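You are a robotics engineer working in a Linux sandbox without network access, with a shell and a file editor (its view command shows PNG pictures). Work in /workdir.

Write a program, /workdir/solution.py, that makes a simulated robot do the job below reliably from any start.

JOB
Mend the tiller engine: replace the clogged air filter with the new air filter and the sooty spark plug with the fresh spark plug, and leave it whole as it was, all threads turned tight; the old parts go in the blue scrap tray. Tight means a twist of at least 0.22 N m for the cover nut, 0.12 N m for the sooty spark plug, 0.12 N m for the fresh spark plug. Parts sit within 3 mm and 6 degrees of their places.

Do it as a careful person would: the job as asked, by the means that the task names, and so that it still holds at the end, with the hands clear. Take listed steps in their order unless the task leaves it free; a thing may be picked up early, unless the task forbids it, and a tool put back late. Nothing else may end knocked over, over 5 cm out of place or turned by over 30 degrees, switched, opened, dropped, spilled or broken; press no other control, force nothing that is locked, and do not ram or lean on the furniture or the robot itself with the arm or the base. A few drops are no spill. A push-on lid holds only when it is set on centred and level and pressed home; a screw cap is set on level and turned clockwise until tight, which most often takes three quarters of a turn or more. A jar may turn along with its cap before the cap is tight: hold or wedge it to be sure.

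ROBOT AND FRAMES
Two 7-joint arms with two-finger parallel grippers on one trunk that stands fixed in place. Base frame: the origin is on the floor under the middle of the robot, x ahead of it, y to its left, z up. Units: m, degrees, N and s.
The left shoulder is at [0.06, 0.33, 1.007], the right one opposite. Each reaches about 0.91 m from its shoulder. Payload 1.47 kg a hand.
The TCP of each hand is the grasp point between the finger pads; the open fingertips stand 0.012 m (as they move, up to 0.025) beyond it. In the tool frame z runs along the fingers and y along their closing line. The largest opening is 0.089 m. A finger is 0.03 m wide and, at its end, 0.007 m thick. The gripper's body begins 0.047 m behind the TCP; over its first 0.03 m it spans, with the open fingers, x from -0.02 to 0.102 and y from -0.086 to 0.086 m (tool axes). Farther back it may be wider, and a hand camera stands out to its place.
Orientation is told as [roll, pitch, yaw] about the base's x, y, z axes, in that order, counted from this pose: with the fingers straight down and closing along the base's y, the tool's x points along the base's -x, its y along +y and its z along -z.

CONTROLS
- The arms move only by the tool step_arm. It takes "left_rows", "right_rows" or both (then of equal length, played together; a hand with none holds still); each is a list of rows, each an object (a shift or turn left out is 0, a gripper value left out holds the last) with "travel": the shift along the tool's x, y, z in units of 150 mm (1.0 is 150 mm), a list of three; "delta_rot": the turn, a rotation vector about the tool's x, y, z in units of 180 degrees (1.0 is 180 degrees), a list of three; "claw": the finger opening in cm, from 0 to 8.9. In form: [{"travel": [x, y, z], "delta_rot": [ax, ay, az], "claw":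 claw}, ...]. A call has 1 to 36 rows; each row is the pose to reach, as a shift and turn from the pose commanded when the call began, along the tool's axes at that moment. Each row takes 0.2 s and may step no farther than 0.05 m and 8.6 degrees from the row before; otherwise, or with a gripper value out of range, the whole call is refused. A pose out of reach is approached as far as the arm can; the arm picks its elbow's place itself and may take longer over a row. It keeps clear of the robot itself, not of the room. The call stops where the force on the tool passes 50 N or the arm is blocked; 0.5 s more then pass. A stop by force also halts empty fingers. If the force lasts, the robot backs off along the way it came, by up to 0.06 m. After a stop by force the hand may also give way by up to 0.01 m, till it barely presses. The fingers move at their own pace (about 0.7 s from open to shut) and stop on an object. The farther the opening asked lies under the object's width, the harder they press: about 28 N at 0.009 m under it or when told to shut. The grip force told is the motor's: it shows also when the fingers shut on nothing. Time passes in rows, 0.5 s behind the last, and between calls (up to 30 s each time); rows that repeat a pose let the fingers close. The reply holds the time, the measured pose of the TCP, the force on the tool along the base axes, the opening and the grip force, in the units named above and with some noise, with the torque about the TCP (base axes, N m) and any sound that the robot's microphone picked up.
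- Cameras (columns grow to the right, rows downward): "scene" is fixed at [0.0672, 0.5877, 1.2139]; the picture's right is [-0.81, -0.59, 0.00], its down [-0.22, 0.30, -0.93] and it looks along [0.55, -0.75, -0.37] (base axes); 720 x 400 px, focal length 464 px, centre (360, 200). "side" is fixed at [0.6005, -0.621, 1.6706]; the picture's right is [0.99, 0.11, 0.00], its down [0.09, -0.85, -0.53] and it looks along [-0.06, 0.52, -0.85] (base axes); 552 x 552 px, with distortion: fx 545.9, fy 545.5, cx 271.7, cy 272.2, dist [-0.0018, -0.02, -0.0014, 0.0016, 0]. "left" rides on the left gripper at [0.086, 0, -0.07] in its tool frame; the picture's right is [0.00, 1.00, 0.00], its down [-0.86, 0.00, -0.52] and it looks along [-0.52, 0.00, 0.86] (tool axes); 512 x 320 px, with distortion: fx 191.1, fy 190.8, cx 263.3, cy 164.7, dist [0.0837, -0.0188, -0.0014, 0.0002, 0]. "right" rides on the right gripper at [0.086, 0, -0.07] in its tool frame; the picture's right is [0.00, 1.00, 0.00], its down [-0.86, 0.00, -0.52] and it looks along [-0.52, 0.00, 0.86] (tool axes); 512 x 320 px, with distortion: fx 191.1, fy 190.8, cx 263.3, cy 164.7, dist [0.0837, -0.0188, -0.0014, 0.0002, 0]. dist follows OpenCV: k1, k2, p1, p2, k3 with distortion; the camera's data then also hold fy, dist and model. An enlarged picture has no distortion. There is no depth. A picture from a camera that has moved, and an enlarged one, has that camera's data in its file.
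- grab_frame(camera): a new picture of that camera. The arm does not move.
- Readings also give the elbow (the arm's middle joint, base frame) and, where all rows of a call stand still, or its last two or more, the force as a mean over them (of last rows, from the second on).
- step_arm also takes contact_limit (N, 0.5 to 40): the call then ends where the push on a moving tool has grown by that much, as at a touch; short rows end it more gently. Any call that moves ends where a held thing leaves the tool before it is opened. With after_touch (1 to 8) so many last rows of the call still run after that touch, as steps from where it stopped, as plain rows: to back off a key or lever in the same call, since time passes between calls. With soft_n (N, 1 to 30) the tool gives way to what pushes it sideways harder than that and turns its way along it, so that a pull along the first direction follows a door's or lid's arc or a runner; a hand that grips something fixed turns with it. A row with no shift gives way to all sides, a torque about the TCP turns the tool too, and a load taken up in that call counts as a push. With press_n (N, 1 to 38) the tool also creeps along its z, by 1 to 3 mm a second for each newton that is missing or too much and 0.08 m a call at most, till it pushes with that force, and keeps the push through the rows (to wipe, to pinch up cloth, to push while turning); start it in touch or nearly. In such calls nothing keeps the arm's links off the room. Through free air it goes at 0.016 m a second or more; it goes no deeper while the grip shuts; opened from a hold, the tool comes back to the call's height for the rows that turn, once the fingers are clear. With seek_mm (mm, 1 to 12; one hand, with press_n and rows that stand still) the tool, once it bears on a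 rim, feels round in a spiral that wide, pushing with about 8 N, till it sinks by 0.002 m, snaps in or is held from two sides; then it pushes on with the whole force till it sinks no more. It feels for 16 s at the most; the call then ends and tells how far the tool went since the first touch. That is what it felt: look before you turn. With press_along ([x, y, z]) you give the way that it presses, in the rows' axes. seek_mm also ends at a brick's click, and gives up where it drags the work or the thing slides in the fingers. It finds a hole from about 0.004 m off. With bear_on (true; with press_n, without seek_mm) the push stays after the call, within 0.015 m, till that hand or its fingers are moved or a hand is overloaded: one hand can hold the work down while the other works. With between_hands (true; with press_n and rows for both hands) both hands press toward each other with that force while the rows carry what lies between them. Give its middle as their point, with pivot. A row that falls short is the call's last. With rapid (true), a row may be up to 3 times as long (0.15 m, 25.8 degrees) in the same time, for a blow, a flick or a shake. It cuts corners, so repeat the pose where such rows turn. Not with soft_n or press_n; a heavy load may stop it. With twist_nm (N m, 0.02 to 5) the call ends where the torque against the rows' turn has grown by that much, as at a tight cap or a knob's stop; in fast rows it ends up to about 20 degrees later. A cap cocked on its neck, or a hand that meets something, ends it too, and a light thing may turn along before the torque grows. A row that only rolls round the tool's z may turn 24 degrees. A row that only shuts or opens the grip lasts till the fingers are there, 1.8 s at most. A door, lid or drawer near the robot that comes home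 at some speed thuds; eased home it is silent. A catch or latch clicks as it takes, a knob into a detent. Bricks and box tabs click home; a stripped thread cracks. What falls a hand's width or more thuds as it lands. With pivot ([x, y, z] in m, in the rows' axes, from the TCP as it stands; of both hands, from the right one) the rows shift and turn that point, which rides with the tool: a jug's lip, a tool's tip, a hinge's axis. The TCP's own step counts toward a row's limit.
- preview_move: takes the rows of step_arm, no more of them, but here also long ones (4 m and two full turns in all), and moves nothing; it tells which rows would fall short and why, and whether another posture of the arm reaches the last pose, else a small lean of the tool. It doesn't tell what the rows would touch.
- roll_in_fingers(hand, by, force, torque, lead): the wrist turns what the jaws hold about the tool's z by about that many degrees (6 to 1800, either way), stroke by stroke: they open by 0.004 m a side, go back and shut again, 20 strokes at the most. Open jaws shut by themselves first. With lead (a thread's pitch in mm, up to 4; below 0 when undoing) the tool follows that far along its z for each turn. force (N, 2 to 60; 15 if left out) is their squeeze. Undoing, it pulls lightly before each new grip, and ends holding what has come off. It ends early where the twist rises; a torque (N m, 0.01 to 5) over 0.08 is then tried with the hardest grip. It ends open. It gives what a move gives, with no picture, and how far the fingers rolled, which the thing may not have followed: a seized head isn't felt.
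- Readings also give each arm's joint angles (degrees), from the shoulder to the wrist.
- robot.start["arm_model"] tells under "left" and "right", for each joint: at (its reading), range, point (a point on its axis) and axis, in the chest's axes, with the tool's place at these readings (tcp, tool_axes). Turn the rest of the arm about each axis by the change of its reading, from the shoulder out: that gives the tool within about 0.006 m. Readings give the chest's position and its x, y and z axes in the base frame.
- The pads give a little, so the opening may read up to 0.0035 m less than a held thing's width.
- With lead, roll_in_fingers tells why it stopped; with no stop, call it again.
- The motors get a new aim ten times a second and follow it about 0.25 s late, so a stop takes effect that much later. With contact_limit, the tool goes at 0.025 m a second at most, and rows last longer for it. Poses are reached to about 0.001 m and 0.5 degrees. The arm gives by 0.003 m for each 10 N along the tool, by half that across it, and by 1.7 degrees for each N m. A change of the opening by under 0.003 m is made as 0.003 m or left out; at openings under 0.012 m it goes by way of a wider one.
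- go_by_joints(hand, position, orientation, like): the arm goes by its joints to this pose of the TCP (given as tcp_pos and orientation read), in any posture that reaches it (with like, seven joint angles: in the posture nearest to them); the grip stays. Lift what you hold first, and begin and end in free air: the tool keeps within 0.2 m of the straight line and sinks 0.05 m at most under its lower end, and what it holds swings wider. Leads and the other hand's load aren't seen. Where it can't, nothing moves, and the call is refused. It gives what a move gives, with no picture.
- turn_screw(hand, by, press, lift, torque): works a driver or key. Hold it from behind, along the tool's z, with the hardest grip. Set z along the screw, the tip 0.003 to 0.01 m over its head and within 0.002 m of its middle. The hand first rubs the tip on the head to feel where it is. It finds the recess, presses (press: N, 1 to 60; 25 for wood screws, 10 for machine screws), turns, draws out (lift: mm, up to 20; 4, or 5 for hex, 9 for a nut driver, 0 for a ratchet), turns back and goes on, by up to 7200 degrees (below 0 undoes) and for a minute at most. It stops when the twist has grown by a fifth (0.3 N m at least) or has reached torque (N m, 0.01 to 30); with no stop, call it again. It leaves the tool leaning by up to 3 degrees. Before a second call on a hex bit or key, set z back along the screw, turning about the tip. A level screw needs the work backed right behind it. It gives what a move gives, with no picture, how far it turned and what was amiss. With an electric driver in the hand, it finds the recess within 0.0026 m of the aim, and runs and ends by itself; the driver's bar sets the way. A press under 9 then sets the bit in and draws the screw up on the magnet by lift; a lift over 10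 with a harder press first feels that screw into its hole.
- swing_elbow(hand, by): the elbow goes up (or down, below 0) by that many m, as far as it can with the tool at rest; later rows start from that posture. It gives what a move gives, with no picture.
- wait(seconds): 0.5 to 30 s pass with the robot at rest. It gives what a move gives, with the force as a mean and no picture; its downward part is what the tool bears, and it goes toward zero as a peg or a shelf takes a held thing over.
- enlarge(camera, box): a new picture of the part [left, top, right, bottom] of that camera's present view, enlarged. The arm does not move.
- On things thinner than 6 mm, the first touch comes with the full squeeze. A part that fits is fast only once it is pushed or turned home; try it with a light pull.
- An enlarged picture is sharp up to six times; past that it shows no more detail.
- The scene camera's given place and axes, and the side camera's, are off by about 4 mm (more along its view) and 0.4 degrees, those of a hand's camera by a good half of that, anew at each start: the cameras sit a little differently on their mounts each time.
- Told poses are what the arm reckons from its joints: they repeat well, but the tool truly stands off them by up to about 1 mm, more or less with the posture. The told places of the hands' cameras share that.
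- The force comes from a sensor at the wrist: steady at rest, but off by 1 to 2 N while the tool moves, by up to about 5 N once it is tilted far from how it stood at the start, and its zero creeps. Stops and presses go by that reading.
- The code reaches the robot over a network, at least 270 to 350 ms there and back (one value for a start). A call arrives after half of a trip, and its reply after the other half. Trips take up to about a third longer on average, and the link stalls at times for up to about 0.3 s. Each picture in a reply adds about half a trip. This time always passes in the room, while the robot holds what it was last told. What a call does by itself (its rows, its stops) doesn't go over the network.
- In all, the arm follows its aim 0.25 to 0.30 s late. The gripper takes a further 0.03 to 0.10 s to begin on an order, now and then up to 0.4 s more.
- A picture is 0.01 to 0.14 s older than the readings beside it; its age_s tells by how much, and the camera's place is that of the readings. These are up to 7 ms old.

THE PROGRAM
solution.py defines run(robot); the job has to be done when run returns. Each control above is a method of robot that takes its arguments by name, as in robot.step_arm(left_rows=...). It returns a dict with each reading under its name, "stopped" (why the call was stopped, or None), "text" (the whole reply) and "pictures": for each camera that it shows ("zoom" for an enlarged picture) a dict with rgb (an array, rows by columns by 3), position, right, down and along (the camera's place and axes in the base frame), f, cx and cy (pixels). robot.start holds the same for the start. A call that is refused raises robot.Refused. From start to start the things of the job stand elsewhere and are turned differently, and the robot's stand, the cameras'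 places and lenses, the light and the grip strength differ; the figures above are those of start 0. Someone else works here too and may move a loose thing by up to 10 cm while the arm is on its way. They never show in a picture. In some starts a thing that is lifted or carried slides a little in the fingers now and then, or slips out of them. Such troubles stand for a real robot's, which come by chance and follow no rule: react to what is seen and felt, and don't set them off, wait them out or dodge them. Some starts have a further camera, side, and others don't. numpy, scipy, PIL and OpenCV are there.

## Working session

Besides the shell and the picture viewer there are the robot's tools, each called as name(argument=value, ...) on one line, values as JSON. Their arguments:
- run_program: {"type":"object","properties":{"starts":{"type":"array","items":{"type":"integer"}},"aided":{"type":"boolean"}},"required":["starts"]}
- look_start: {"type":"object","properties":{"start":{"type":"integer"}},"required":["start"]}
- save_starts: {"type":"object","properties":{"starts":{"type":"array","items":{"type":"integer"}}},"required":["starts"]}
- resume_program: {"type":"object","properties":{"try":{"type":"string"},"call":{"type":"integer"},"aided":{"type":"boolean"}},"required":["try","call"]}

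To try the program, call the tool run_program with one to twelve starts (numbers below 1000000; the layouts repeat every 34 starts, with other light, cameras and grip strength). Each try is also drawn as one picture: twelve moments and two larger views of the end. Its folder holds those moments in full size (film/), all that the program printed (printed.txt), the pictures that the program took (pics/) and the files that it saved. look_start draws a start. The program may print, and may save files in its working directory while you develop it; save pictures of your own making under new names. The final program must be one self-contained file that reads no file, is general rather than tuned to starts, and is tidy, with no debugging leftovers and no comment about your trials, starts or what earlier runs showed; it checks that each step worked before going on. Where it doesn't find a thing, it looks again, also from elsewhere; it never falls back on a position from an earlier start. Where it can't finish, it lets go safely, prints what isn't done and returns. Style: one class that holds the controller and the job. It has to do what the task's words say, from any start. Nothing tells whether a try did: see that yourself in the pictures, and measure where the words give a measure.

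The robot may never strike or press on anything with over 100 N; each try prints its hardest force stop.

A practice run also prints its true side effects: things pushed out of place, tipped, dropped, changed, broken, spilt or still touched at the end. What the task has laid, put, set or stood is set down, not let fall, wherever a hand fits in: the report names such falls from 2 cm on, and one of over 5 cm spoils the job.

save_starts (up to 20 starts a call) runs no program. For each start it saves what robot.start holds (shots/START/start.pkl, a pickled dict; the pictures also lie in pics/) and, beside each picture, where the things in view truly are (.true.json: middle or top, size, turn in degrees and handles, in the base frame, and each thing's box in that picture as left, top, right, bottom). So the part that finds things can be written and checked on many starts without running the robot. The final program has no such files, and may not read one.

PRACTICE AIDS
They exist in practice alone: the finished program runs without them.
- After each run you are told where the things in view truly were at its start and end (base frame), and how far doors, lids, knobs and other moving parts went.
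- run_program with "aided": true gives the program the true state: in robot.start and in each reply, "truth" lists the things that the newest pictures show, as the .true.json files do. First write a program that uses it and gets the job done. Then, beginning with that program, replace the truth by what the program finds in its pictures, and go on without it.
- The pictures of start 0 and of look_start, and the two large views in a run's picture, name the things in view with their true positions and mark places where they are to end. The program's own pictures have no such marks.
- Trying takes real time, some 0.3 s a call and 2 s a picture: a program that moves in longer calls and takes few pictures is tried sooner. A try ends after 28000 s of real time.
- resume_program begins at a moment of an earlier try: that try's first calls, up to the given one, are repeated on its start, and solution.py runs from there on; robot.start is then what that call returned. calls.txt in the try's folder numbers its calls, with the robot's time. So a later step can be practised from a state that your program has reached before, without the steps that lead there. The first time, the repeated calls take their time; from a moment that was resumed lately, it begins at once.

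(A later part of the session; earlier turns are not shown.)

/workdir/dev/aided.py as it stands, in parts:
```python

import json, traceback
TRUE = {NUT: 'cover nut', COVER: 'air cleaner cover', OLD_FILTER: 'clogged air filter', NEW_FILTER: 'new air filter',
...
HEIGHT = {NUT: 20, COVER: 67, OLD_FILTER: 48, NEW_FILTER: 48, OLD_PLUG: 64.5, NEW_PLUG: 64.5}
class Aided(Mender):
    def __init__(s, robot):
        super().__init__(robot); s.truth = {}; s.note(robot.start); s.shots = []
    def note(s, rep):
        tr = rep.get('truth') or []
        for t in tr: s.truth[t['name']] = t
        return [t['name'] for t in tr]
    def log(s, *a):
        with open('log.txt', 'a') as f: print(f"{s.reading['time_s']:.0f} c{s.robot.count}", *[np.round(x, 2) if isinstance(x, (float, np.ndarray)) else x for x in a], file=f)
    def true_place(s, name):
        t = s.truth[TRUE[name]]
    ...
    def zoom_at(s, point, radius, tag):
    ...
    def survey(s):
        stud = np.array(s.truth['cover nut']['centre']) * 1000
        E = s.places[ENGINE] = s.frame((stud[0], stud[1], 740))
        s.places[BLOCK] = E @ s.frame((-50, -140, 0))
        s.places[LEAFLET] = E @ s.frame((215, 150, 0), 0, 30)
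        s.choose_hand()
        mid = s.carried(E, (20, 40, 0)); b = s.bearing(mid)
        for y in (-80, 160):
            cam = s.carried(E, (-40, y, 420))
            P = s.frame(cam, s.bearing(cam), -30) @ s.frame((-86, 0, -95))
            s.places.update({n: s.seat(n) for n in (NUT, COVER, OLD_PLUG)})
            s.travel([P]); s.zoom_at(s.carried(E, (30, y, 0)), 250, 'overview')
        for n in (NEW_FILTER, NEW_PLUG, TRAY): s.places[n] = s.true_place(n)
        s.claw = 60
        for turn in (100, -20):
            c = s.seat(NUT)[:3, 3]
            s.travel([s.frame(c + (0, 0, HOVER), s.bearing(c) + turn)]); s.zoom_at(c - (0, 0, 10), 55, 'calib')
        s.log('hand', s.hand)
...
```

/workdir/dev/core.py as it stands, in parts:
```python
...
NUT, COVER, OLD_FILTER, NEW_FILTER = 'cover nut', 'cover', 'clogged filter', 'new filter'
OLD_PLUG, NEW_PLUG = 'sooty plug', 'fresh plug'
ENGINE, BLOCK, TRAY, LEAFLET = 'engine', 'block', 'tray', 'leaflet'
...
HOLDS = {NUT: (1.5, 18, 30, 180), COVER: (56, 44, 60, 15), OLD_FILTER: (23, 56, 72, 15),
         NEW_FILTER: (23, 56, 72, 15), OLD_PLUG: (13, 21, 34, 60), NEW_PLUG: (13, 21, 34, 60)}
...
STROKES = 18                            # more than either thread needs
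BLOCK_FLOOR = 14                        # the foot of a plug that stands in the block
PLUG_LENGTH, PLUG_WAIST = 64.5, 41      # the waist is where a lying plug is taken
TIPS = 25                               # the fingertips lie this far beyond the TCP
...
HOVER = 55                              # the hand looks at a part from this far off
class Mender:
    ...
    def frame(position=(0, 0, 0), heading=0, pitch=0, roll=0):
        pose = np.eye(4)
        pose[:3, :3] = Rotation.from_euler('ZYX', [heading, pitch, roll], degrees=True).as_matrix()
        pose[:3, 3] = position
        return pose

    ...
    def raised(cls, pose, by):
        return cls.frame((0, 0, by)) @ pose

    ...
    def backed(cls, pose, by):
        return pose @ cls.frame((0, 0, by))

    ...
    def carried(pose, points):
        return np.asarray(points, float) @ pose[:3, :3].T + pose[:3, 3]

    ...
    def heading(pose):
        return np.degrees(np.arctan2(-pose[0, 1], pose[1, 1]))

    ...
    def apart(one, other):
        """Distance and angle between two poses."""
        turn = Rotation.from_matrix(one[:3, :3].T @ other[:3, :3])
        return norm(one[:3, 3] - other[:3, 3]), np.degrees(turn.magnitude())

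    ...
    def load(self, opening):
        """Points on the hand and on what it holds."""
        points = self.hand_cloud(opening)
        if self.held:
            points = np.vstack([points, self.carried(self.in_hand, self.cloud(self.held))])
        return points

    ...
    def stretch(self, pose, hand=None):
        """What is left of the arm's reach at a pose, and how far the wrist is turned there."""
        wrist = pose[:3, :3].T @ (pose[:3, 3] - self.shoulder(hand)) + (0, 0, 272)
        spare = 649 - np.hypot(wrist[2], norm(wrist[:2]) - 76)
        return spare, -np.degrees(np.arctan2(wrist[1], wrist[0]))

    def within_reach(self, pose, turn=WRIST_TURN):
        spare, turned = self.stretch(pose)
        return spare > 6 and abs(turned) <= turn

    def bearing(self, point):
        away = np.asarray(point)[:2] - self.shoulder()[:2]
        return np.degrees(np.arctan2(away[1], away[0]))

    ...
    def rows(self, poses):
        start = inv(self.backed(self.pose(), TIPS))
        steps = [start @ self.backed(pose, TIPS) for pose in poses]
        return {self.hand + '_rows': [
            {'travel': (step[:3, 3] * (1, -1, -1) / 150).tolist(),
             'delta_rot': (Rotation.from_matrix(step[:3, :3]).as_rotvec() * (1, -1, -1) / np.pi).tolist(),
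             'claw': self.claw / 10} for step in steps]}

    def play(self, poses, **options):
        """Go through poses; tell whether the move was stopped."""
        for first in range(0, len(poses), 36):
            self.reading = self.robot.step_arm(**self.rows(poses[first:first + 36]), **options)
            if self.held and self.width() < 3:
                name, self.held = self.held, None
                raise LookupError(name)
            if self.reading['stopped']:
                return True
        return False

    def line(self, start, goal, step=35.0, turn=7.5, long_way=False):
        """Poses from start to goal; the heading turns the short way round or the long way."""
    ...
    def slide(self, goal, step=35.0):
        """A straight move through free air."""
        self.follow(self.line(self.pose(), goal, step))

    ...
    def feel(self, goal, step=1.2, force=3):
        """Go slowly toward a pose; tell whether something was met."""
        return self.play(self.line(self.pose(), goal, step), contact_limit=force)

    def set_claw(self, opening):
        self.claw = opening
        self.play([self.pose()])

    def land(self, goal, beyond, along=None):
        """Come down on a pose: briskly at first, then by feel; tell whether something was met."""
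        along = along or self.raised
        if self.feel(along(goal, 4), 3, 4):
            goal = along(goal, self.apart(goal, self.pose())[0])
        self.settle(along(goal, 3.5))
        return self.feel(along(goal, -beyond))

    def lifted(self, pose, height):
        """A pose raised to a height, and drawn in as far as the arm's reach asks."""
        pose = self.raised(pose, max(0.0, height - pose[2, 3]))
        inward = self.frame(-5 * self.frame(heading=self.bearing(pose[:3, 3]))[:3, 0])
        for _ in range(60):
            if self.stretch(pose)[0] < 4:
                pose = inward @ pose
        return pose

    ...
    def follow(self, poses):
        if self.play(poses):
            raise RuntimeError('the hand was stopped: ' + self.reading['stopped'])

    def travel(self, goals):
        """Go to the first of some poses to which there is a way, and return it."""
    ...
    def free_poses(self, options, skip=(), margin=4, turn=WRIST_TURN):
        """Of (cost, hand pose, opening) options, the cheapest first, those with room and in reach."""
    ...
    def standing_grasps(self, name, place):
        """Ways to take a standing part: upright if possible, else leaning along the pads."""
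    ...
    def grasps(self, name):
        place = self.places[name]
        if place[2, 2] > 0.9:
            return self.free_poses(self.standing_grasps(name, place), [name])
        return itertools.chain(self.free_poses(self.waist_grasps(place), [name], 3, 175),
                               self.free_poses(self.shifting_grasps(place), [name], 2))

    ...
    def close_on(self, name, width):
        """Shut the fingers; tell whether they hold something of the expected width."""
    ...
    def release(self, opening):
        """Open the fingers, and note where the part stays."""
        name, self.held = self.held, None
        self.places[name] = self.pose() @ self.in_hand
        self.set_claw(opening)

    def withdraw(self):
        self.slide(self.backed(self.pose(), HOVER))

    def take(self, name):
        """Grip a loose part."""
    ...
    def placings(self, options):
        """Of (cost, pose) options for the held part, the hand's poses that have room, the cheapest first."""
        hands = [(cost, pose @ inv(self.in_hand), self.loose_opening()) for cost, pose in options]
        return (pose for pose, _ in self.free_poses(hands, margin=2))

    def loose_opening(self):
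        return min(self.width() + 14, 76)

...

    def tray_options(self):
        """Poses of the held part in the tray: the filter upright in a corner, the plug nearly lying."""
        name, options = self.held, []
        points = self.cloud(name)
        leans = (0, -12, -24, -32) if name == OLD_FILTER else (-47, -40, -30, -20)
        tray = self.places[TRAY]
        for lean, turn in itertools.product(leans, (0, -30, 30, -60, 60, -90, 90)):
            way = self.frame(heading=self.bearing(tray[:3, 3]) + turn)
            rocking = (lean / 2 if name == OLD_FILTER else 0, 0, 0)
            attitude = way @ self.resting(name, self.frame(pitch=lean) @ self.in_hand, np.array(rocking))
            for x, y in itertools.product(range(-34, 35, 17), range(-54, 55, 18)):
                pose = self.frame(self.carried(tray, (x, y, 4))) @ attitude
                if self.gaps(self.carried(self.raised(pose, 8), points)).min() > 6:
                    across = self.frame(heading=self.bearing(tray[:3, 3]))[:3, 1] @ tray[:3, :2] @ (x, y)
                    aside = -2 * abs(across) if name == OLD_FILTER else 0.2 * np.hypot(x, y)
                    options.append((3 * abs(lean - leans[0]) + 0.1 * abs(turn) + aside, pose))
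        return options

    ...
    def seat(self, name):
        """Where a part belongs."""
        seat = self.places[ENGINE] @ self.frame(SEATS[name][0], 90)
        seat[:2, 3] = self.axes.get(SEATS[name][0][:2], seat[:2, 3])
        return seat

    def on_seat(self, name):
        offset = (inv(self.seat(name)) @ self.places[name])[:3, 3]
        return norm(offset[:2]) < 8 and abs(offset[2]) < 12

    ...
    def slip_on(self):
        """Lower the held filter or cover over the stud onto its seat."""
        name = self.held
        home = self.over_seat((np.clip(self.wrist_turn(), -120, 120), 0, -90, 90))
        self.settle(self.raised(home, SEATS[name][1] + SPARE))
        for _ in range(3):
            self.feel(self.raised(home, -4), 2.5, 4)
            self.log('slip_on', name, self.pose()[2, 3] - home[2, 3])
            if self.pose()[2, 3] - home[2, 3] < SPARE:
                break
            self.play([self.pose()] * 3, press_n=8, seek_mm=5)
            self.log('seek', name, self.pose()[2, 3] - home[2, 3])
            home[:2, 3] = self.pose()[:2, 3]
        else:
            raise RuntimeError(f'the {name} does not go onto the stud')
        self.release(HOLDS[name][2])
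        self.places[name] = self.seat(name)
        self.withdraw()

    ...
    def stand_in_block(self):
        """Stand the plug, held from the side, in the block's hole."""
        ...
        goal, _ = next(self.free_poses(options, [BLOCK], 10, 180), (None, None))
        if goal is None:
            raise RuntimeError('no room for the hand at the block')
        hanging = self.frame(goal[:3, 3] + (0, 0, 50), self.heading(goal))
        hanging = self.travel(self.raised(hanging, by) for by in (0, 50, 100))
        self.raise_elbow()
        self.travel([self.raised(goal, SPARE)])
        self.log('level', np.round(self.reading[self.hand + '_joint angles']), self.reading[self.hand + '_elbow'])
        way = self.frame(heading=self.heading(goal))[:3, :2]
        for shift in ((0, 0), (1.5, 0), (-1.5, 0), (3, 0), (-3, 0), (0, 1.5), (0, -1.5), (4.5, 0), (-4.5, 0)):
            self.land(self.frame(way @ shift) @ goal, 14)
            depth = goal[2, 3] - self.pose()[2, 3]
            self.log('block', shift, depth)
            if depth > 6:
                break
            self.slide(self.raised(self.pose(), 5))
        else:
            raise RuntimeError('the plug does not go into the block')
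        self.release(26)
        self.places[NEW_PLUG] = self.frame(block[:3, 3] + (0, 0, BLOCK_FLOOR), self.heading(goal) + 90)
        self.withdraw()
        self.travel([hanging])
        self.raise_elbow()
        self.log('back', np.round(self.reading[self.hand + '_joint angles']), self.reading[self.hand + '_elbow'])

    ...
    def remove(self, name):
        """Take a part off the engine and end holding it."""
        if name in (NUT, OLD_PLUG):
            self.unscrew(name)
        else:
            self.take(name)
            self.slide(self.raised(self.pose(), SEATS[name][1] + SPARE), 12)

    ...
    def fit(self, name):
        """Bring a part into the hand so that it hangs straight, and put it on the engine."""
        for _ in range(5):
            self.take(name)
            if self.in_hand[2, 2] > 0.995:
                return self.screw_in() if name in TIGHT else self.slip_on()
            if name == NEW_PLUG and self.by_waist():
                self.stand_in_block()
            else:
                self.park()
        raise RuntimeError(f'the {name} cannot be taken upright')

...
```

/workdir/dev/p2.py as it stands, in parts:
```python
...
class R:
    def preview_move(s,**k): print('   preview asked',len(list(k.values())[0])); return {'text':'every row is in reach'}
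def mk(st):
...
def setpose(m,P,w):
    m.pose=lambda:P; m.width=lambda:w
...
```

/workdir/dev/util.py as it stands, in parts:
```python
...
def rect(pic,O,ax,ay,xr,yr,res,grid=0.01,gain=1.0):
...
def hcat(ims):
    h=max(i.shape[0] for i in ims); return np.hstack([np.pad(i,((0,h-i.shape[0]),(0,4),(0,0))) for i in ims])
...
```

```bash
cd /workdir; sed -n 317,508p dev/core.py
```

```text
        for long_way in (False, True):
            heights = [0, *np.arange(max(start[2, 3], goal[2, 3]), self.bench + 400, 25)]
            for first, height in itertools.product((start, self.backed(start, HOVER)), heights):
                up, over = self.lifted(first, height), self.lifted(goal, height) if height else goal
                if clear(up, over, long_way, 0.1) and clear(start, first) and clear(first, up) and clear(over, goal):
                    legs = [(start, first, False), (first, up, False), (up, over, long_way), (over, goal, False)]
                    poses = [pose for one, other, way in legs if way or max(self.apart(one, other)) > 0.01
                             for pose in self.line(one, other, long_way=way)] or [goal]
                    sample = poses[::-(len(poses) // 36 + 1)][::-1]
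                    if 'every row is in reach' in self.robot.preview_move(**self.rows(sample))['text']:
                        return poses
                    break
        return None

    def follow(self, poses):
        if self.play(poses):
            raise RuntimeError('the hand was stopped: ' + self.reading['stopped'])

    def travel(self, goals):
        """Go to the first of some poses to which there is a way, and return it."""
        for goal in itertools.islice(goals, 10):
            poses = self.route(goal)
            if poses:
                self.follow(poses)
                return goal
        raise RuntimeError('no clear way for the hand')

    # ------------------------------------------------------------------ taking and putting

    def free_poses(self, options, skip=(), margin=4, turn=WRIST_TURN):
        """Of (cost, hand pose, opening) options, the cheapest first, those with room and in reach."""
        clouds = {}
        for _, pose, opening in sorted(options, key=lambda option: option[0]):
            path = [self.backed(pose, by) for by in (0, HOVER / 2, HOVER)]
            if self.within_reach(path[0], turn) and self.within_reach(path[-1], turn):
                if opening not in clouds:
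                    clouds[opening] = self.hand_cloud(opening)
                points = np.vstack([self.carried(stop, clouds[opening]) for stop in path])
                if points[:, 2].min() > self.bench - 1.5 and self.gaps(points, skip).min() >= margin:
                    yield pose, opening

    def standing_grasps(self, name, place):
        """Ways to take a standing part: upright if possible, else leaning along the pads."""
        height, _, opening, period = HOLDS[name]
        now = self.heading(self.pose())
        for turn in range(0, 360, period):
            for pitch in (0, -12, 12, -24, 24, -36, 36) if period < 60 else (0,):
                heading = turn + (self.heading(place) if period >= 60 else 0)
                pose = self.frame(place[:3, 3] + (0, 0, height), heading, pitch)
                yield (10 * abs(pitch) + 0.1 * abs(self.wrapped(heading - now))
                       + 0.15 * abs(self.stretch(pose)[1]), pose, opening)

    def waist_grasps(self, place):
        """Ways to take the lying plug from the side so that it can be stood up."""
        heading = np.degrees(np.arctan2(place[1, 2], place[0, 2]))
        options = []
        for station, pitch in itertools.product((PLUG_WAIST, PLUG_WAIST - 3, PLUG_WAIST + 3), (18, 10)):
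            pose = self.frame(self.carried(place, (0, 0, station)), heading, pitch)
            pose[2, 3] = self.bench + 15.5 * np.sin(np.radians(pitch))
            options.append((abs(station - PLUG_WAIST) + abs(pitch - 18), pose, 24))
        return options

    def shifting_grasps(self, place):
        """Ways to take the lying plug that are good enough to move it."""
        heading = np.degrees(np.arctan2(place[1, 2], place[0, 2]))
        for pitch in (0, -15, 15, -30, 30, -40, 40):
            lean = np.radians(pitch)
            for turn, station in itertools.product((0, 180), (38, 30, 18, 46)):
                pose = self.frame(self.carried(place, (0, 0, station)), heading + turn, pitch)
                pose[2, 3] = self.bench + 15.5 * abs(np.sin(lean))
                yield abs(pitch) + abs(station - 38), pose, 24 if station > 36 else 32
            for turn in (-90, 90):
                pose = self.frame(self.carried(place, (0, 0, PLUG_LENGTH / 2)), heading + turn, pitch)
                pose[2, 3] = self.bench + 15.5 * abs(np.sin(lean))
                yield 40 + abs(pitch), pose @ self.frame((-11 * np.sign(pitch), 0, -7.5)), 74

    def grasps(self, name):
        place = self.places[name]
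        if place[2, 2] > 0.9:
            return self.free_poses(self.standing_grasps(name, place), [name])
        return itertools.chain(self.free_poses(self.waist_grasps(place), [name], 3, 175),
                               self.free_poses(self.shifting_grasps(place), [name], 2))

    def hover(self, name):
        """Bring the open hand before a part that is seen to be there; return the grasp."""
        for looks in range(7):
            for grasp, self.claw in itertools.islice(self.grasps(name), 10):
                gap, angle = self.apart(self.backed(grasp, HOVER), self.pose())
                if looks and gap < 12 and angle < 10:
                    return grasp
                poses = self.route(self.backed(grasp, HOVER))
                if poses:
                    break
            else:
                raise RuntimeError(f'no way to take the {name}')
            self.follow(poses)
            self.locate(name)
        raise RuntimeError(f'the {name} is never where it was seen')

    def close_on(self, name, width):
        """Shut the fingers; tell whether they hold something of the expected width."""
        opening = self.claw
        self.set_claw(0)
        if abs(self.width() - width + 1) > 5:
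            self.set_claw(opening)
            return False
        self.held, self.in_hand = name, inv(self.pose()) @ self.places.pop(name)
        return True

    def square_up(self):
        """Turn the fingers round a plug's hexagon till they lie on its flats."""
        skew = 30 - np.degrees(np.arccos(min(self.width() / 24, 1)))
        for turn in (skew, -2 * skew, skew + 30):
            if self.width() > 21.7:
                name = self.held
                self.release(HOLDS[name][2])
                self.roll(turn)
                self.places[name] = self.frame(self.places[name][:3, 3], self.heading(self.pose()))
                if not self.close_on(name, HOLDS[name][1] + 2):
                    raise RuntimeError(f'lost the grip on the {name}')

    def release(self, opening):
        """Open the fingers, and note where the part stays."""
        name, self.held = self.held, None
        self.places[name] = self.pose() @ self.in_hand
        self.set_claw(opening)

    def withdraw(self):
        self.slide(self.backed(self.pose(), HOVER))

    def take(self, name):
        """Grip a loose part."""
        for _ in range(4):
            grasp = self.hover(name)
            place = self.places[name]
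            self.settle(self.backed(grasp, 35))
            if place[2, 2] > 0.9:
                width, arrived = HOLDS[name][1] + 1, not self.feel(grasp, 4, 4)
            else:
                width, arrived = self.claw - 10, self.land(grasp, 6, self.backed)
                arrived = arrived and (inv(grasp) @ self.pose())[2, 3] < 5
                self.slide(self.backed(self.pose(), 0.8))
            if arrived and self.close_on(name, width):
                self.in_hand[1, 3] = (inv(grasp) @ place)[1, 3]
                if name == NEW_PLUG and place[2, 2] > 0.9:
                    self.square_up()
                self.note_attitude()
                return
            self.log('missed', name, arrived, self.width())
            self.slide(self.backed(grasp, HOVER))
        raise RuntimeError(f'the {name} could not be gripped')

    def note_attitude(self):
        """Remember how the part lay when it was gripped, apart from the hand's heading."""
        self.taken_as = self.frame(heading=-self.heading(self.pose())) @ self.pose() @ self.in_hand

    def resting(self, name, pose, spot):
        """A pose shifted so that the part rests with its middle over a spot."""
        points = self.carried(pose, self.cloud(name))
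        return self.frame(spot - np.append(points.mean(0)[:2], points[:, 2].min())) @ pose

    def placings(self, options):
        """Of (cost, pose) options for the held part, the hand's poses that have room, the cheapest first."""
        hands = [(cost, pose @ inv(self.in_hand), self.loose_opening()) for cost, pose in options]
        return (pose for pose, _ in self.free_poses(hands, margin=2))

    def loose_opening(self):
        return min(self.width() + 14, 76)

    def set_down(self, hands):
        """Lower the held part at the first of some hand poses to which there is a way, and let go."""
        name = self.held
        goal = self.raised(self.travel(self.raised(pose, SPARE) for pose in hands), -SPARE)
        if not self.feel(self.raised(goal, -6), 1.5):
            raise RuntimeError(f'nothing bears the {name}')
        place = goal @ self.in_hand
        self.release(self.loose_opening())
        self.places[name] = place
        self.withdraw()

    def park(self):
        """Set the held part down on a free piece of the bench, the same way up as it was taken."""
        attitude = self.resting(self.held, self.taken_as, np.zeros(3))
        options = []
        for x, y in itertools.product(range(-130, 131, 20), range(-290, -60, 20)):
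            spot = self.carried(self.places[ENGINE], (x, y, 0))
            room = self.gaps(spot + np.outer((10, 40, 80), (0, 0, 1))).min()
            for turn in (0, -45, 45, -90, 90, -135, 135) if room > 55 else ():
                options.append((0.1 * np.hypot(x, y) - room + 0.05 * abs(turn),
                                self.frame(spot, self.bearing(spot) + turn) @ attitude))

        def handy(hand):
```

```bash
cd /workdir; sed -n 310,320p dev/core.py; ls runs; ls runs/019_start3 runs/019_start3/pics | head -40; cat dev/summ2.py; python3 dev/summ2.py | head -40
```

```text
        def clear(one, other, long_way=False, growth=0.0):
            for pose in self.line(one, other, 12, 6, long_way):
                needed = np.min([gap + growth * self.apart(end, pose)[0] for end, gap in ends], 0)
                if (gaps(pose) < np.minimum(needed, 16 if growth else 6)).any():
                    return False
            return True

        for long_way in (False, True):
            heights = [0, *np.arange(max(start[2, 3], goal[2, 3]), self.bench + 400, 25)]
            for first, height in itertools.product((start, self.backed(start, HOVER)), heights):
                up, over = self.lifted(first, height), self.lifted(goal, height) if height else goal
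003_start2
004_start2
005_start2
006_start2
007_start2
008_start2
009_start2
010_start2
011_start0
012_start0
013_start2
014_start20
015_start0
016_start0
017_start2
017_start30
017_start33
017_start5
017_start6
017_start8
018_start2
018_start30
018_start31
019_start11
019_start13
019_start19
019_start25
019_start29
019_start3
019_start30
019_start31
019_start33
019_start5
019_start6
019_start7
runs/019_start3:
calls.txt
film
film.png
log.txt
pics
printed.txt
shots.json
solution.py
state0.pkl
state1.pkl
state2.pkl
state3.pkl
state4.pkl
state5.pkl
state6.pkl

runs/019_start3/pics:
000_left.json
000_left.png
000_right.json
000_right.png
000_scene.json
000_scene.png
000_side.json
000_side.png
007_right.json
007_right.png
008_zoom.json
008_zoom.png
012_right.json
012_right.png
013_zoom.json
013_zoom.png
017_right.json
017_right.png
018_zoom.json
018_zoom.png
022_right.json
022_right.png
import pickle, json, glob, numpy as np
for s in range(34):
    th={}
    for f in glob.glob(f'shots/{s}/pics/*.true.json'):
        for t in json.load(open(f))['things']: th[t['name']]=t
    st=np.array(th['cover nut']['centre'][:2]) if 'cover nut' in th else None
    def rel(n):
        if n not in th: return '   ?   '
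        t=th[n]; r=(np.array(t['centre'][:2])-st)*1000
        c=np.array(t['centre'][:2])
        return f"({r[0]:5.0f},{r[1]:5.0f}) y{t['yaw']:5.0f} dR {np.linalg.norm(c-[.06,-.33]):.3f} dL {np.linalg.norm(c-[.06,.33]):.3f}"
    print(s, st, f"R {np.linalg.norm(st-[.06,-.33]):.3f} L {np.linalg.norm(st-[.06,.33]):.3f}", 'plug',rel('fresh spark plug'),'filt',rel('new air filter'))
0 [ 0.6   -0.182] R 0.560 L 0.744 plug (  -41, -232) y  -54 dR 0.506 dL 0.896 filt ( -137,   60) y  -27 dR 0.454 dL 0.606
1 [ 0.6   -0.082] R 0.594 L 0.679 plug (   63, -218) y    6 dR 0.604 dL 0.872 filt (  132,  -85) y    1 dR 0.691 dL 0.836
2 [ 0.6   -0.132] R 0.575 L 0.711 plug (  106,  -17) y  -75 dR 0.671 dL 0.804 filt (  135,  -95) y  100 dR 0.683 dL 0.875
3 [ 0.6   -0.032] R 0.617 L 0.650 plug (  -10, -225) y  180 dR 0.535 dL 0.791 filt (  130,  -50) y  175 dR 0.714 dL 0.787
4 [ 0.6   -0.032] R 0.617 L 0.650 plug (  109, -205) y -163 dR 0.656 dL 0.862 filt (  140,  -27) y   98 dR 0.732 dL 0.783
5 [ 0.7   -0.232] R 0.647 L 0.852 plug (   11,  -84) y  -14 dR 0.651 dL 0.917 filt ( -131,  -48) y  -43 dR 0.511 dL 0.794
6 [ 0.6   -0.132] R 0.575 L 0.711 plug (  -51, -179) y  100 dR 0.489 dL 0.806 filt (  138,  -36) y   12 dR 0.697 dL 0.841
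7 [ 0.6   -0.032] R 0.617 L 0.650 plug (   82,  -54) y  -62 dR 0.668 dL 0.748 filt (   46, -131) y   65 dR 0.609 dL 0.766
8 [ 0.6   -0.032] R 0.617 L 0.650 plug ( -122, -165) y -136 dR 0.439 dL 0.673 filt (  166,  -58) y  -17 dR 0.746 dL 0.821
9 [ 0.6   -0.032] R 0.617 L 0.650 plug ( -153, -117) y -110 dR 0.427 dL 0.616 filt (   57, -142) y -148 dR 0.617 dL 0.781
10 [ 0.6   -0.132] R 0.575 L 0.711 plug ( -128, -109) y  -20 dR 0.422 dL 0.704 filt (   38,  -99) y  -66 dR 0.586 dL 0.805
11 [ 0.6   -0.032] R 0.617 L 0.650 plug (   33, -191) y -137 dR 0.583 dL 0.796 filt (  168, -145) y -127 dR 0.724 dL 0.871
12 [ 0.6   -0.082] R 0.594 L 0.679 plug ( -127,   12) y -168 dR 0.488 dL 0.575 filt (   22, -249) y  -66 dR 0.562 dL 0.868
13 [ 0.6   -0.032] R 0.617 L 0.650 plug (  -66, -179) y -109 dR 0.489 dL 0.719 filt ( -119,  -27) y   71 dR 0.501 dL 0.573
14 [ 0.6   -0.032] R 0.617 L 0.650 plug (  -76, -177) y -157 dR 0.480 dL 0.711 filt (  111, -128) y  -54 dR 0.673 dL 0.815
15 [ 0.6   -0.132] R 0.575 L 0.711 plug (   99, -178) y -160 dR 0.639 dL 0.904 filt (  133,  -92) y -171 dR 0.681 dL 0.872
16 [ 0.6   -0.032] R 0.617 L 0.650 plug ( -132,  -68) y   18 dR 0.468 dL 0.593 filt (   21, -244) y   94 dR 0.564 dL 0.826
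17 [ 0.6   -0.082] R 0.594 L 0.679 plug (   99, -122) y  -95 dR 0.651 dL 0.833 filt ( -138,   30) y  173 dR 0.489 dL 0.555
18 [ 0.6   -0.032] R 0.617 L 0.650 plug (   79, -232) y  -65 dR 0.623 dL 0.858 filt ( -114,  -29) y  -45 dR 0.504 dL 0.578
19 [ 0.6   -0.132] R 0.575 L 0.711 plug (   40,  -91) y  138 dR 0.590 dL 0.801 filt ( -116,  -39) y  123 dR 0.453 dL 0.656
20 [ 0.6   -0.182] R 0.560 L 0.744 plug (   87, -200) y  164 dR 0.629 dL 0.949 filt (  -31, -265) y  -48 dR 0.522 dL 0.929
21 [ 0.6   -0.132] R 0.575 L 0.711 plug ( -114,   34) y   -7 dR 0.485 dL 0.604 filt (  157, -117) y  121 dR 0.702 dL 0.906
22 [ 0.6   -0.132] R 0.575 L 0.711 plug (  -87,  -81) y  159 dR 0.468 dL 0.707 filt (  135, -141) y   58 dR 0.677 dL 0.905
23 [ 0.6   -0.082] R 0.594 L 0.679 plug (   23, -139) y -135 dR 0.573 dL 0.788 filt (  -24, -220) y -143 dR 0.517 dL 0.816
24 [ 0.6   -0.032] R 0.617 L 0.650 plug (   91, -198) y   66 dR 0.639 dL 0.844 filt (  148,  -89) y  168 dR 0.719 dL 0.823
25 [ 0.6   -0.182] R 0.560 L 0.744 plug (  -15, -112) y   12 dR 0.526 dL 0.815 filt (  108, -158) y  107 dR 0.648 dL 0.932
26 [ 0.6   -0.082] R 0.594 L 0.679 plug (  -57, -184) y   69 dR 0.487 dL 0.767 filt (   53, -135) y   70 dR 0.604 dL 0.807
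27 [ 0.6   -0.032] R 0.617 L 0.650 plug (  -75, -182) y   94 dR 0.479 dL 0.716 filt (  147,  -85) y  158 dR 0.719 dL 0.820
28 [ 0.6   -0.032] R 0.617 L 0.650 plug (  102, -224) y   45 dR 0.646 dL 0.869 filt ( -132, -130) y  -37 dR 0.441 dL 0.639
29 [ 0.6   -0.032] R 0.617 L 0.650 plug (  -24,  -60) y   80 dR 0.568 dL 0.667 filt (  -96, -238) y -153 dR 0.448 dL 0.746
30 [0.6   0.168] R 0.735 L 0.564 plug (   85,   13) y -142 dR 0.807 dL 0.643 filt (   48, -164) y   80 dR 0.676 dL 0.672
31 [ 0.6   -0.332] R 0.540 L 0.854 plug (    4, -219) y  126 dR 0.587 dL 1.035 filt (  146,   38) y   88 dR 0.687 dL 0.927
32 [ 0.6   -0.032] R 0.617 L 0.650 plug ( -105,  -45) y  -40 dR 0.503 dL 0.596 filt (   75, -105) y    0 dR 0.645 dL 0.772
33 [ 0.6   -0.132] R 0.575 L 0.711 plug (  -72,  -19) y   85 dR 0.501 dL 0.671 filt (  116, -123) y   73 dR 0.660 dL 0.879
```

View /workdir/start0/pics/000_side.png

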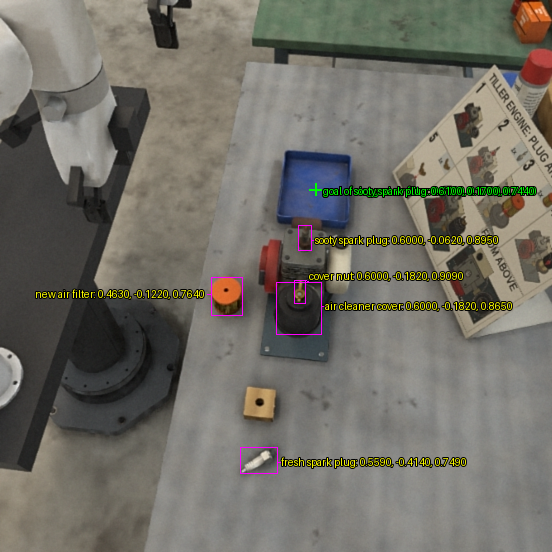

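```bash
cd /workdir; grep -v preview runs/019_start25/log.txt | cut -c1-200 | head -50; sed -n 1,5p runs/019_start25/calls.txt | cut -c1-300; python3 -c "
import pickle,numpy as np
s=pickle.load(open('shots/0/start.pkl','rb'))
for h in ('right','left'):
  am=s['arm_model'][h]
  print(am if not isinstance(am,dict) else {k:(v if k!='joints' else '') for k,v in am.items()})
  for j in am['joints']: print(j)
"
```

```text
26 c19 hand right
26 c19 step 0 cover nut
43 c30 knob 159.2
180 c114 free cover nut 1874.49 [ 600.13 -181.59]
187 c118 held travel cover nut off [-0.9 -0.9 -0.4] tilt 0 0 w 18.1 g 28.2
194 c121 step 1 cover
214 c134 held travel cover off [-1.  -0.3  1.2] tilt 0 0 w 42.4 g 27.8
221 c137 step 2 clogged filter
241 c149 held travel clogged filter off [ 0.8 -0.4  0.5] tilt 12 12 w 54.7 g 27.7
246 c155 held travel clogged filter off [ 0.4 -1.   0.3] tilt 12 12 w 54.7 g 27.5
253 c160 moved clogged filter [643.02 115.74 749.81] [644. 116. 744.] 0
253 c160 step 3 new filter
276 c174 held travel new filter off [-0.4 -0.8  0.5] tilt 0 0 w 55.2 g 28.1
291 c180 slip_on new filter 0.2
294 c182 step 4 cover
307 c190 missed cover True 60.3
309 c195 moved cover [ 470.  -432.   739.5] [ 452.  -495.   739.5] 0
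328 c209 held travel cover off [ 0.5 -0.9 -0.9] tilt 0 0 w 42.4 g 28.1
341 c213 slip_on cover -0.49
343 c215 step 5 cover nut
362 c226 held travel cover nut off [0.3 0.3 0.6] tilt 0 0 w 18.1 g 27.6
372 c232 start cover nut 0 6.2
474 c310 FAILED Traceback (most recent call last):
  File "solution.py", line 915, in run
    m.log('step', i, name); m.do(step, name)
                            ~~~~^^^^^^^^^^^^
  File "solution.py", line 810, in do
    return step(name)
  File "solution.py", line 799, in fit
    return self.screw_in() if name in TIGHT else self.slip_on()
           ~~~~~~~~~~~~~^^
  File "solution.py", line 678, in screw_in
    raise RuntimeError(f'the {name} does not get tight')
RuntimeError: the cover nut does not get tight
 None [65.0, 92.1, -117.8, 92.1, 91.2, 118.0, 175.4]
1 2.2 s step_arm
2 5.7 s step_arm
3 7.9 s step_arm
4 8.4 s preview_move
5 11.0 s step_arm
{'at': [68.86, -33.53, -27.34, 114.63, -14.78, 95.63, -136.02], 'range': [[-175.0, 175.0], [-116.0, 118.0], [-175.0, 175.0], [-3.0, 181.0], [-175.0, 175.0], [-95.0, 178.0], [-175.0, 175.0]], 'point': [[0.06, -0.33, 0.0], [0.06, -0.33, 0.0], [0.0016, -0.4809, 0.2442], [0.0381, -0.4534, 0.27], [0.2915, -0.2358, 0.3783], [0.2915, -0.2358, 0.3783], [0.3462, -0.1829, 0.2814]], 'axis': [[0.0, 0.0, 1.0], [-0.9327, 0.3607, 0.0], [-0.1992, -0.5152, 0.8336], [-0.6904, 0.6775, 0.2537], [0.7153, 0.6919, 0.0986], [-0.6953, 0.7188, -0.0001], [0.0004, 0.0003, -1.0]], 'slides': [False, False, False, False, False, False, False], 'tcp': [0.3463, -0.1829, 0.1316], 'tool_axes': [[-1.0, -0.0011, -0.0004], [-0.0011, 1.0, 0.0003], [0.0004, 0.0003, -1.0]]}Traceback (most recent call last):
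  File "<string>", line 7, in <module>
    for j in am['joints']: print(j)
             ~~^^^^^^^^^^
KeyError: 'joints'
```

```bash
cd /workdir; for s in 19 31 33 30 6; do echo == $s; grep -v preview runs/019_start$s/log.txt | sed -n '/step 7/,$p' | grep -v '^ ' | cut -c1-170; done
```

```text
== 19
665 c385 step 7 fresh plug
692 c401 missed fresh plug True 24.4
695 c406 moved fresh plug [ 618.63 -246.73  753.49] [ 616.82 -243.97  753.49] 98
714 c418 missed fresh plug True 24.0
717 c423 moved fresh plug [ 616.82 -243.97  753.49] [ 613.03 -241.18  753.49] 98
741 c437 held travel fresh plug off [-2.4  0.3  2. ] tilt 98 98 w 24.0 g 28.4
751 c444 moved fresh plug [ 707.4  -235.49  754.02] [ 708.22 -232.19  753.49] 98
768 c453 held travel fresh plug off [3.9 0.5 1.2] tilt 80 80 w 12.8 g 28.0
772 c457 held travel fresh plug off [ 1.3  1.8 -0.6] tilt 0 0 w 12.8 g 27.9
772 c457 level [ -24.   33.   -0.  126.   86.   82. -158.] [0.2461, -0.412, 1.2237]
784 c463 block (0, 0) 11.72
791 c467 back [ 10.  11.  -3. 119.   0.  50. -60.] [0.164, -0.3151, 1.285]
791 c467 FAILED Traceback (most recent call last):
RuntimeError: no way to take the fresh plug
== 31
616 c369 step 7 fresh plug
642 c385 held travel fresh plug off [0.4 0.  0.5] tilt 79 80 w 12.7 g 27.8
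646 c389 held travel fresh plug off [-0.4  1.2 -0.3] tilt 1 0 w 12.7 g 28.3
646 c389 level [ -32.   35.  -15.  123.   91.   88. -157.] [0.231, -0.453, 1.2169]
657 c395 block (0, 0) 9.34
663 c399 back [ 10.  15. -28. 115.   9.  52. -66.] [0.1839, -0.3331, 1.2779]
663 c399 FAILED Traceback (most recent call last):
RuntimeError: no way to take the fresh plug
== 33
642 c368 step 7 fresh plug
669 c383 held travel fresh plug off [-0.8 -0.   0.4] tilt 87 86 w 23.5 g 27.5
687 c396 moved fresh plug [ 707.08 -235.32  750.13] [ 708.66 -237.24  753.49] 98
703 c405 held travel fresh plug off [ 0.1 -0.1  0. ] tilt 80 80 w 12.8 g 28.0
708 c409 held travel fresh plug off [ 0.6  0.4 -0.3] tilt 0 0 w 12.8 g 27.9
708 c409 level [ -83.   61.   63.  130.   47.   39. -142.] [0.14, -0.5898, 1.1278]
719 c415 block (0, 0) 9.87
726 c419 back [-37.  15.  46. 118. -14.  52. -50.] [0.1719, -0.367, 1.28]
726 c419 FAILED Traceback (most recent call last):
RuntimeError: no way to take the fresh plug
== 30
611 c375 step 7 fresh plug
636 c391 held travel fresh plug off [ 0.5  0.1 -0.2] tilt 98 98 w 23.8 g 27.3
683 c444 held travel fresh plug off [-0.8 -0.3  0.6] tilt 80 80 w 12.9 g 28.4
689 c449 held travel fresh plug off [-0.5  0.5  0.6] tilt 0 0 w 12.9 g 28.1
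689 c449 level [ 60.  41.  -4. 110. -87.  78. 151.] [0.1772, 0.1299, 1.1939]
698 c455 block (0, 0) 0.06
704 c460 block (1.5, 0) 0.11
712 c466 block (-1.5, 0) 0.21
716 c469 block (3, 0) 0.25
722 c473 block (-3, 0) 0.22
730 c480 block (0, 1.5) 1.86
739 c487 block (0, -1.5) 0.2
747 c494 block (4.5, 0) 0.25
752 c497 block (-4.5, 0) 0.22
753 c498 FAILED Traceback (most recent call last):
RuntimeError: the plug does not go into the block
== 6
615 c378 step 7 fresh plug
644 c396 FAILED .py", line 810, in do
RuntimeError: the hand was stopped: stopped in row 5 (right hand): the held thing left the tool; the commanded pose is now the measured one
```

```bash
cd /workdir; cat > /tmp/a.py <<'E'
import sys; sys.path.insert(0,'/workdir/dev')
from util import *
import glob
ims=[]
for st,sy in ((30,.168),(31,-.332),(19,-.132)):
    fs=sorted(glob.glob(f'runs/019_start{st}/pics/*_zoom.png'))
    p=load(fs[0])
    ims.append(rect(p,(0.55,sy-0.14,0.764),(1,0,0),(0,-1,0),(-.05,.05),(-.05,.05),0.0003))
cv2.imwrite('/tmp/o.png',hcat(ims))
E
python3 /tmp/a.py
```

```text
(no output)
```

View /tmp/o.png

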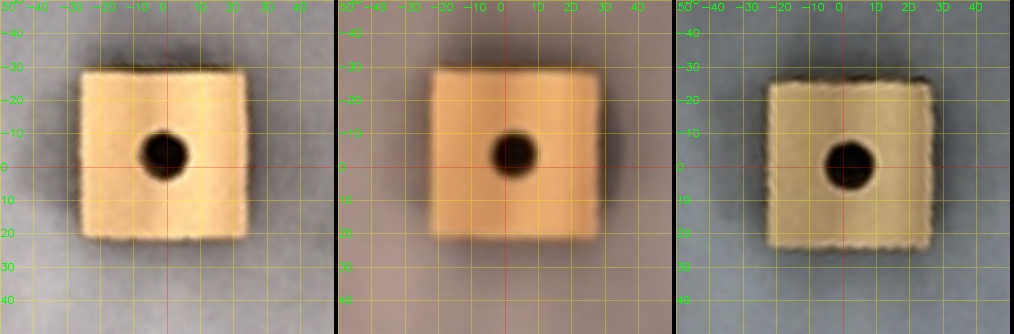

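```bash
cd /workdir; cp dev/core.py dev/core_019.py; cat > /tmp/ed.py <<'E'
import re
p='/workdir/dev/core.py'; s=open(p).read()
def rep(a,b,n=1):
    global s
    assert s.count(a)==n,(a,s.count(a)); s=s.replace(a,b)
def between(a,b,new):
    global s
    i=s.index(a); j=s.index(b,i); s=s[:i]+new+s[j:]
rep("BLOCK_FLOOR = 14 ","BLOCK_FLOOR = 15 ")
rep("64.5, 41 ","64.5, 43 ")
rep("""            if self.held and self.width() < 3:
""","""            if self.held and (self.width() < 3 or 'left the tool' in (self.reading['stopped'] or '')):
""")
between("    def lifted(self, pose, height):","    def follow(self, poses):",'''    def drawn_in(self, pose):
        """A pose drawn toward the shoulder as far as the arm's reach asks."""
        outward = self.frame(heading=self.bearing(pose[:3, 3]))[:3, 0]
        for _ in range(4):
            pose = self.frame(outward * min(self.stretch(pose)[0] - 5, 0)) @ pose
        return pose

    def joined(self, stops, step=35.0, turn=7.5):
        """Poses along the lines from stop to stop."""
        return [pose for one, other in zip(stops, stops[1:]) if max(self.apart(one, other)) > 0.01
                for pose in self.line(one, other, step, turn)]

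    def route(self, goal):
        """A clear way to a pose, as low as may be, or None."""
        start = self.pose()
        points = self.load(max(self.width(), self.claw))

        def gaps(pose):
            placed = self.carried(pose, points)
            return np.append(self.gaps(placed), placed[:, 2].min() - self.bench)

        ends = [(end, gaps(end) - 1.5) for end in (start, goal)]

        def clear(stops, growth=0.0):
            for pose in self.joined(stops, 12, 8):
                needed = np.min([gap + growth * self.apart(end, pose)[0] for end, gap in ends], 0)
                if (gaps(pose) < np.minimum(needed, 16 if growth else 6)).any():
                    return False
            return True

        def lifted(pose, height):
            return self.drawn_in(self.raised(pose, height - pose[2, 3])) if height > pose[2, 3] else pose

        long_way = any(abs(self.stretch(pose)[1]) > 176 for pose in self.line(start, goal, 12, 5))
        heights = [0, *np.arange(max(start[2, 3], goal[2, 3]), self.bench + 400, 25)]
        for first, height in itertools.product((start, self.backed(start, HOVER)), heights):
            up, over = lifted(first, height), lifted(goal, height)
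            across = [up, *map(self.drawn_in, self.line(up, over, long_way=long_way)[:-1]), over]
            if clear(across, 0.1) and clear([start, first, up]) and clear([over, goal]):
                poses = self.joined([start, first, *across, goal]) or [goal]
                sample = poses[::-(len(poses) // 36 + 1)][::-1]
                return poses if 'every row is in reach' in self.robot.preview_move(**self.rows(sample))['text'] else None
        return None

''')
rep("""                yield abs(pitch) + abs(station - 38), pose, 24 if station > 36 else 32
""","""                yield abs(pitch) + abs(station - 43), pose, 24 if station > 42 else 32
""")
rep("(0, 180), (38, 30, 18, 46))","(0, 180), (43, 30, 18, 50))")
rep("""            return self.free_poses(self.standing_grasps(name, place), [name])
""","""            options = list(self.standing_grasps(name, place))
            return itertools.chain(self.free_poses(options, [name], 6), self.free_poses(options, [name], 2))
""")
rep('''    def close_on(self, name, width):
        """Shut the fingers; tell whether they hold something of the expected width."""
        opening = self.claw
        self.set_claw(0)
        if abs(self.width() - width + 1) > 5:
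''','''    def close_on(self, name, least=None, most=None):
        """Shut the fingers; tell whether they hold something of the expected width."""
        opening = self.claw
        self.set_claw(0)
        if not (least or HOLDS[name][1] - 4) < self.width() < (most or HOLDS[name][1] + 5):
''')
rep("self.close_on(name, HOLDS[name][1] + 2)","self.close_on(name)",3)
rep("""                width, arrived = HOLDS[name][1] + 1, not self.feel(grasp, 4, 4)
            else:
                width, arrived = self.claw - 10, self.land(grasp, 6, self.backed)
                arrived = arrived and (inv(grasp) @ self.pose())[2, 3] < 5
""","""                widths, arrived = (), not self.feel(grasp, 4, 4)
            else:
                widths, arrived = (self.claw - 22, self.claw - 3), self.land(grasp, 6, self.backed)
                arrived = arrived and (inv(grasp) @ self.pose())[2, 3] < 5
""")
rep("if arrived and self.close_on(name, width):","if arrived and self.close_on(name, *widths):")
rep('''    def tray_options(self):''','''    def drag(self):
        """Pull the plug, held by its ends, along the bench into the open."""
        start, points = self.pose(), self.load(self.width())

        def room(goal):
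            gaps = [self.gaps(self.carried(pose, points)).min() for pose in self.line(start, goal, 6)]
            on_bench = (inv(self.places[ENGINE]) @ goal)[0, 3] > -135
            return on_bench and self.within_reach(goal, 175), min(*gaps, 0), np.minimum(gaps, 30).sum()

        goal = max((self.frame(55 * self.frame(heading=way)[:3, 0]) @ start for way in range(0, 360, 15)), key=room)
        self.log('drag', goal[:3, 3] - start[:3, 3], room(goal), self.width())
        self.feel(goal, 4, 6)
        self.release(self.loose_opening())
        self.withdraw()

    def tray_options(self):''')
between("        way = self.frame(heading=self.heading(goal))[:3, :2]","        self.release(26)",'''        for _ in range(3):
            self.land(goal @ self.frame((0, self.test_offset, 0)), 14)
            self.log('block', goal[2, 3] - self.pose()[2, 3])
            if goal[2, 3] - self.pose()[2, 3] < 6:
                self.seek(6)
                self.log('block seek', self.pose()[:3, 3] - goal[:3, 3], self.reading['text'][:200])
            if goal[2, 3] - self.pose()[2, 3] > 6:
                break
            self.slide(self.raised(self.pose(), 5))
        else:
            raise RuntimeError('the plug does not go into the block')
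''')
rep("""    def drawn_in(self, pose):""",'''    def seek(self, radius):
        """Press down lightly and feel round for the hole."""
        down = self.pose()[2, :3] * (-1, 1, 1)
        self.play([self.pose()] * 3, press_n=8, seek_mm=radius, press_along=down.tolist())

    def drawn_in(self, pose):''')
rep("            self.play([self.pose()] * 3, press_n=8, seek_mm=5)\n","            self.seek(5)\n")
rep("""            self.take(name)
            if self.in_hand[2, 2] > 0.995:""","""            self.remove(name) if self.on_seat(name) else self.take(name)
            if self.in_hand[2, 2] > 0.995:""")
rep("""                self.stand_in_block()
            else:""","""                self.stand_in_block()
            elif name == NEW_PLUG and self.width() > 40:
                self.drag()
            else:""")
rep("        for _ in range(5):\n            self.remove(name) if","        for _ in range(7):\n            self.remove(name) if")
open(p,'w').write(s)
p='/workdir/dev/aided.py'; s=open(p).read()
rep("""        for turn in (100, -20):
            c = s.seat(NUT)[:3, 3]
""","""        c = s.carried(s.places[BLOCK], (0, 0, 24))
        s.travel(s.frame(c + (0, 0, HOVER), s.bearing(c) + t) for t in (0, 45, -45, 90, -90)); s.zoom_at(c, 45, 'block')
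        s.test_offset = 2.5 if s.robot.start['time_s'] == 0 and int(os.getcwd().split('start')[-1]) % 2 else 0
        for turn in (30,):
            c = s.seat(NUT)[:3, 3]
""")
rep("import json, traceback","import json, traceback, os")
rep("class Aided(Mender):\n","class Aided(Mender):\n    test_offset = 0\n")
open(p,'w').write(s)
E
python3 /tmp/ed.py && cat dev/core.py dev/aided.py > solution.py && cat dev/p5.py | head -50
```

```text
from p2 import *
m=mk(3); m.places.pop(OLD_PLUG)
m.held=OLD_PLUG; m.in_hand=m.frame((0,0,-13)); setpose(m,m.frame((600,88,900)),21.)
for fx,fy in ((-34,-54),(34,-54),(0,-54),(-34,0)):
    m.places[OLD_FILTER]=m.places[TRAY]@m.frame((fx,fy,4))
    ops=m.tray_options(); from collections import Counter; c=Counter()
    for cost,P in ops:
        H=P@inv(m.in_hand); r=m.within_reach(H); r2=m.within_reach(m.backed(H,55))
        if not (r and r2): c['reach']+=1; continue
        pts=np.vstack([m.carried(m.backed(H,b),m.hand_cloud(35)) for b in (0,27,55)]); g=m.gaps(pts)
        c[list(m.places)[g.argmin()] if g.min()<2 else 'ok']+=1
    print(fx,fy,len(ops),c)
m.places.pop(OLD_FILTER); m.held=OLD_FILTER; m.in_hand=m.frame((0,0,-23)); setpose(m,m.frame((600,88,900)),55.)
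for g in list(m.placings(m.tray_options()))[:40:2]:
    e=Rotation.from_matrix(g[:3,:3]).as_euler('ZYX',degrees=True); print(np.round((inv(m.places[TRAY])@g)[:2,3]),np.round(e[:2]),end=' | ')
```

```bash
cd /workdir/dev; cat > p6.py <<'E'
from p2 import *
for st in (3,5):
    m=mk(st); pl=m.places.pop(OLD_PLUG); m.places.pop(NEW_FILTER); m.places[OLD_FILTER]=m.places[TRAY]@m.frame((-34,-54,4))
    P=m.frame(pl[:3,3]+(0,0,17+13),m.bearing(pl[:3,3])+150); setpose(m,P,20.8); m.claw=0
    m.held=OLD_PLUG; m.in_hand=m.frame((0,0,-13))
    t=time.time(); g=next(m.raised(p,50) for p in m.placings(m.tray_options())); r=m.route(g)
    print(time.time()-t,[tuple(int(x) for x in m.stretch(p)) for p in r]); print(max(m.apart(a,b)[0] for a,b in zip(r,r[1:])))
for st in (6,13,25,26,29):
    m=mk(st); m.places.pop(NEW_FILTER); m.places.pop(OLD_PLUG); setpose(m,m.frame((550,0,950)),30)
    m.log=lambda *a: print(*a); m.feel=lambda *a:0; m.withdraw=lambda:0; m.set_claw=lambda o:0
    g,o=next(m.grasps(NEW_PLUG)); print(st,o,np.round(m.stretch(g)))
    if o>40:
        setpose(m,g,64); m.held=NEW_PLUG; m.in_hand=inv(g)@m.places.pop(NEW_PLUG); m.drag()
E
python3 p6.py
```

```text
   preview asked 25
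1.4477896690368652 [(15, 149), (4, 142), (4, 135), (4, 128), (4, 120), (4, 113), (4, 106), (4, 99), (4, 92), (4, 85), (4, 78), (4, 72), (4, 65), (4, 59), (4, 52), (4, 45), (4, 38), (4, 30), (7, 22), (9, 13), (8, 3), (11, 3), (12, 3), (12, 3), (11, 4)]
27.443202288232328
   preview asked 24
1.3345377445220947 [(21, 150), (5, 142), (4, 134), (4, 126), (4, 118), (4, 110), (4, 102), (4, 95), (4, 88), (4, 80), (4, 73), (4, 67), (12, 60), (25, 53), (37, 46), (48, 38), (57, 30), (63, 20), (65, 10), (62, -2), (64, -2), (64, -2), (62, -2), (60, -2)]
27.56931500683322
6 74 [236. -82.]
drag [ 38.89087297 -38.89087297   0.        ] (np.True_, 0, np.float64(223.84639561613008)) 64
13 74 [236.  57.]
drag [-27.5        -47.63139721   0.        ] (np.True_, 0, np.float64(250.40082004376012)) 64
25 74 [305.  13.]
drag [ 47.63139721 -27.5          0.        ] (np.True_, 0, np.float64(160.0383347236664)) 64
26 74 [ 238. -119.]
drag [-27.5        -47.63139721   0.        ] (np.True_, 0, np.float64(231.00773201405354)) 64
29 74 [ 213. -109.]
drag [-53.12592045 -14.23504748   0.        ] (np.True_, 0, np.float64(147.04163561978663)) 64
```

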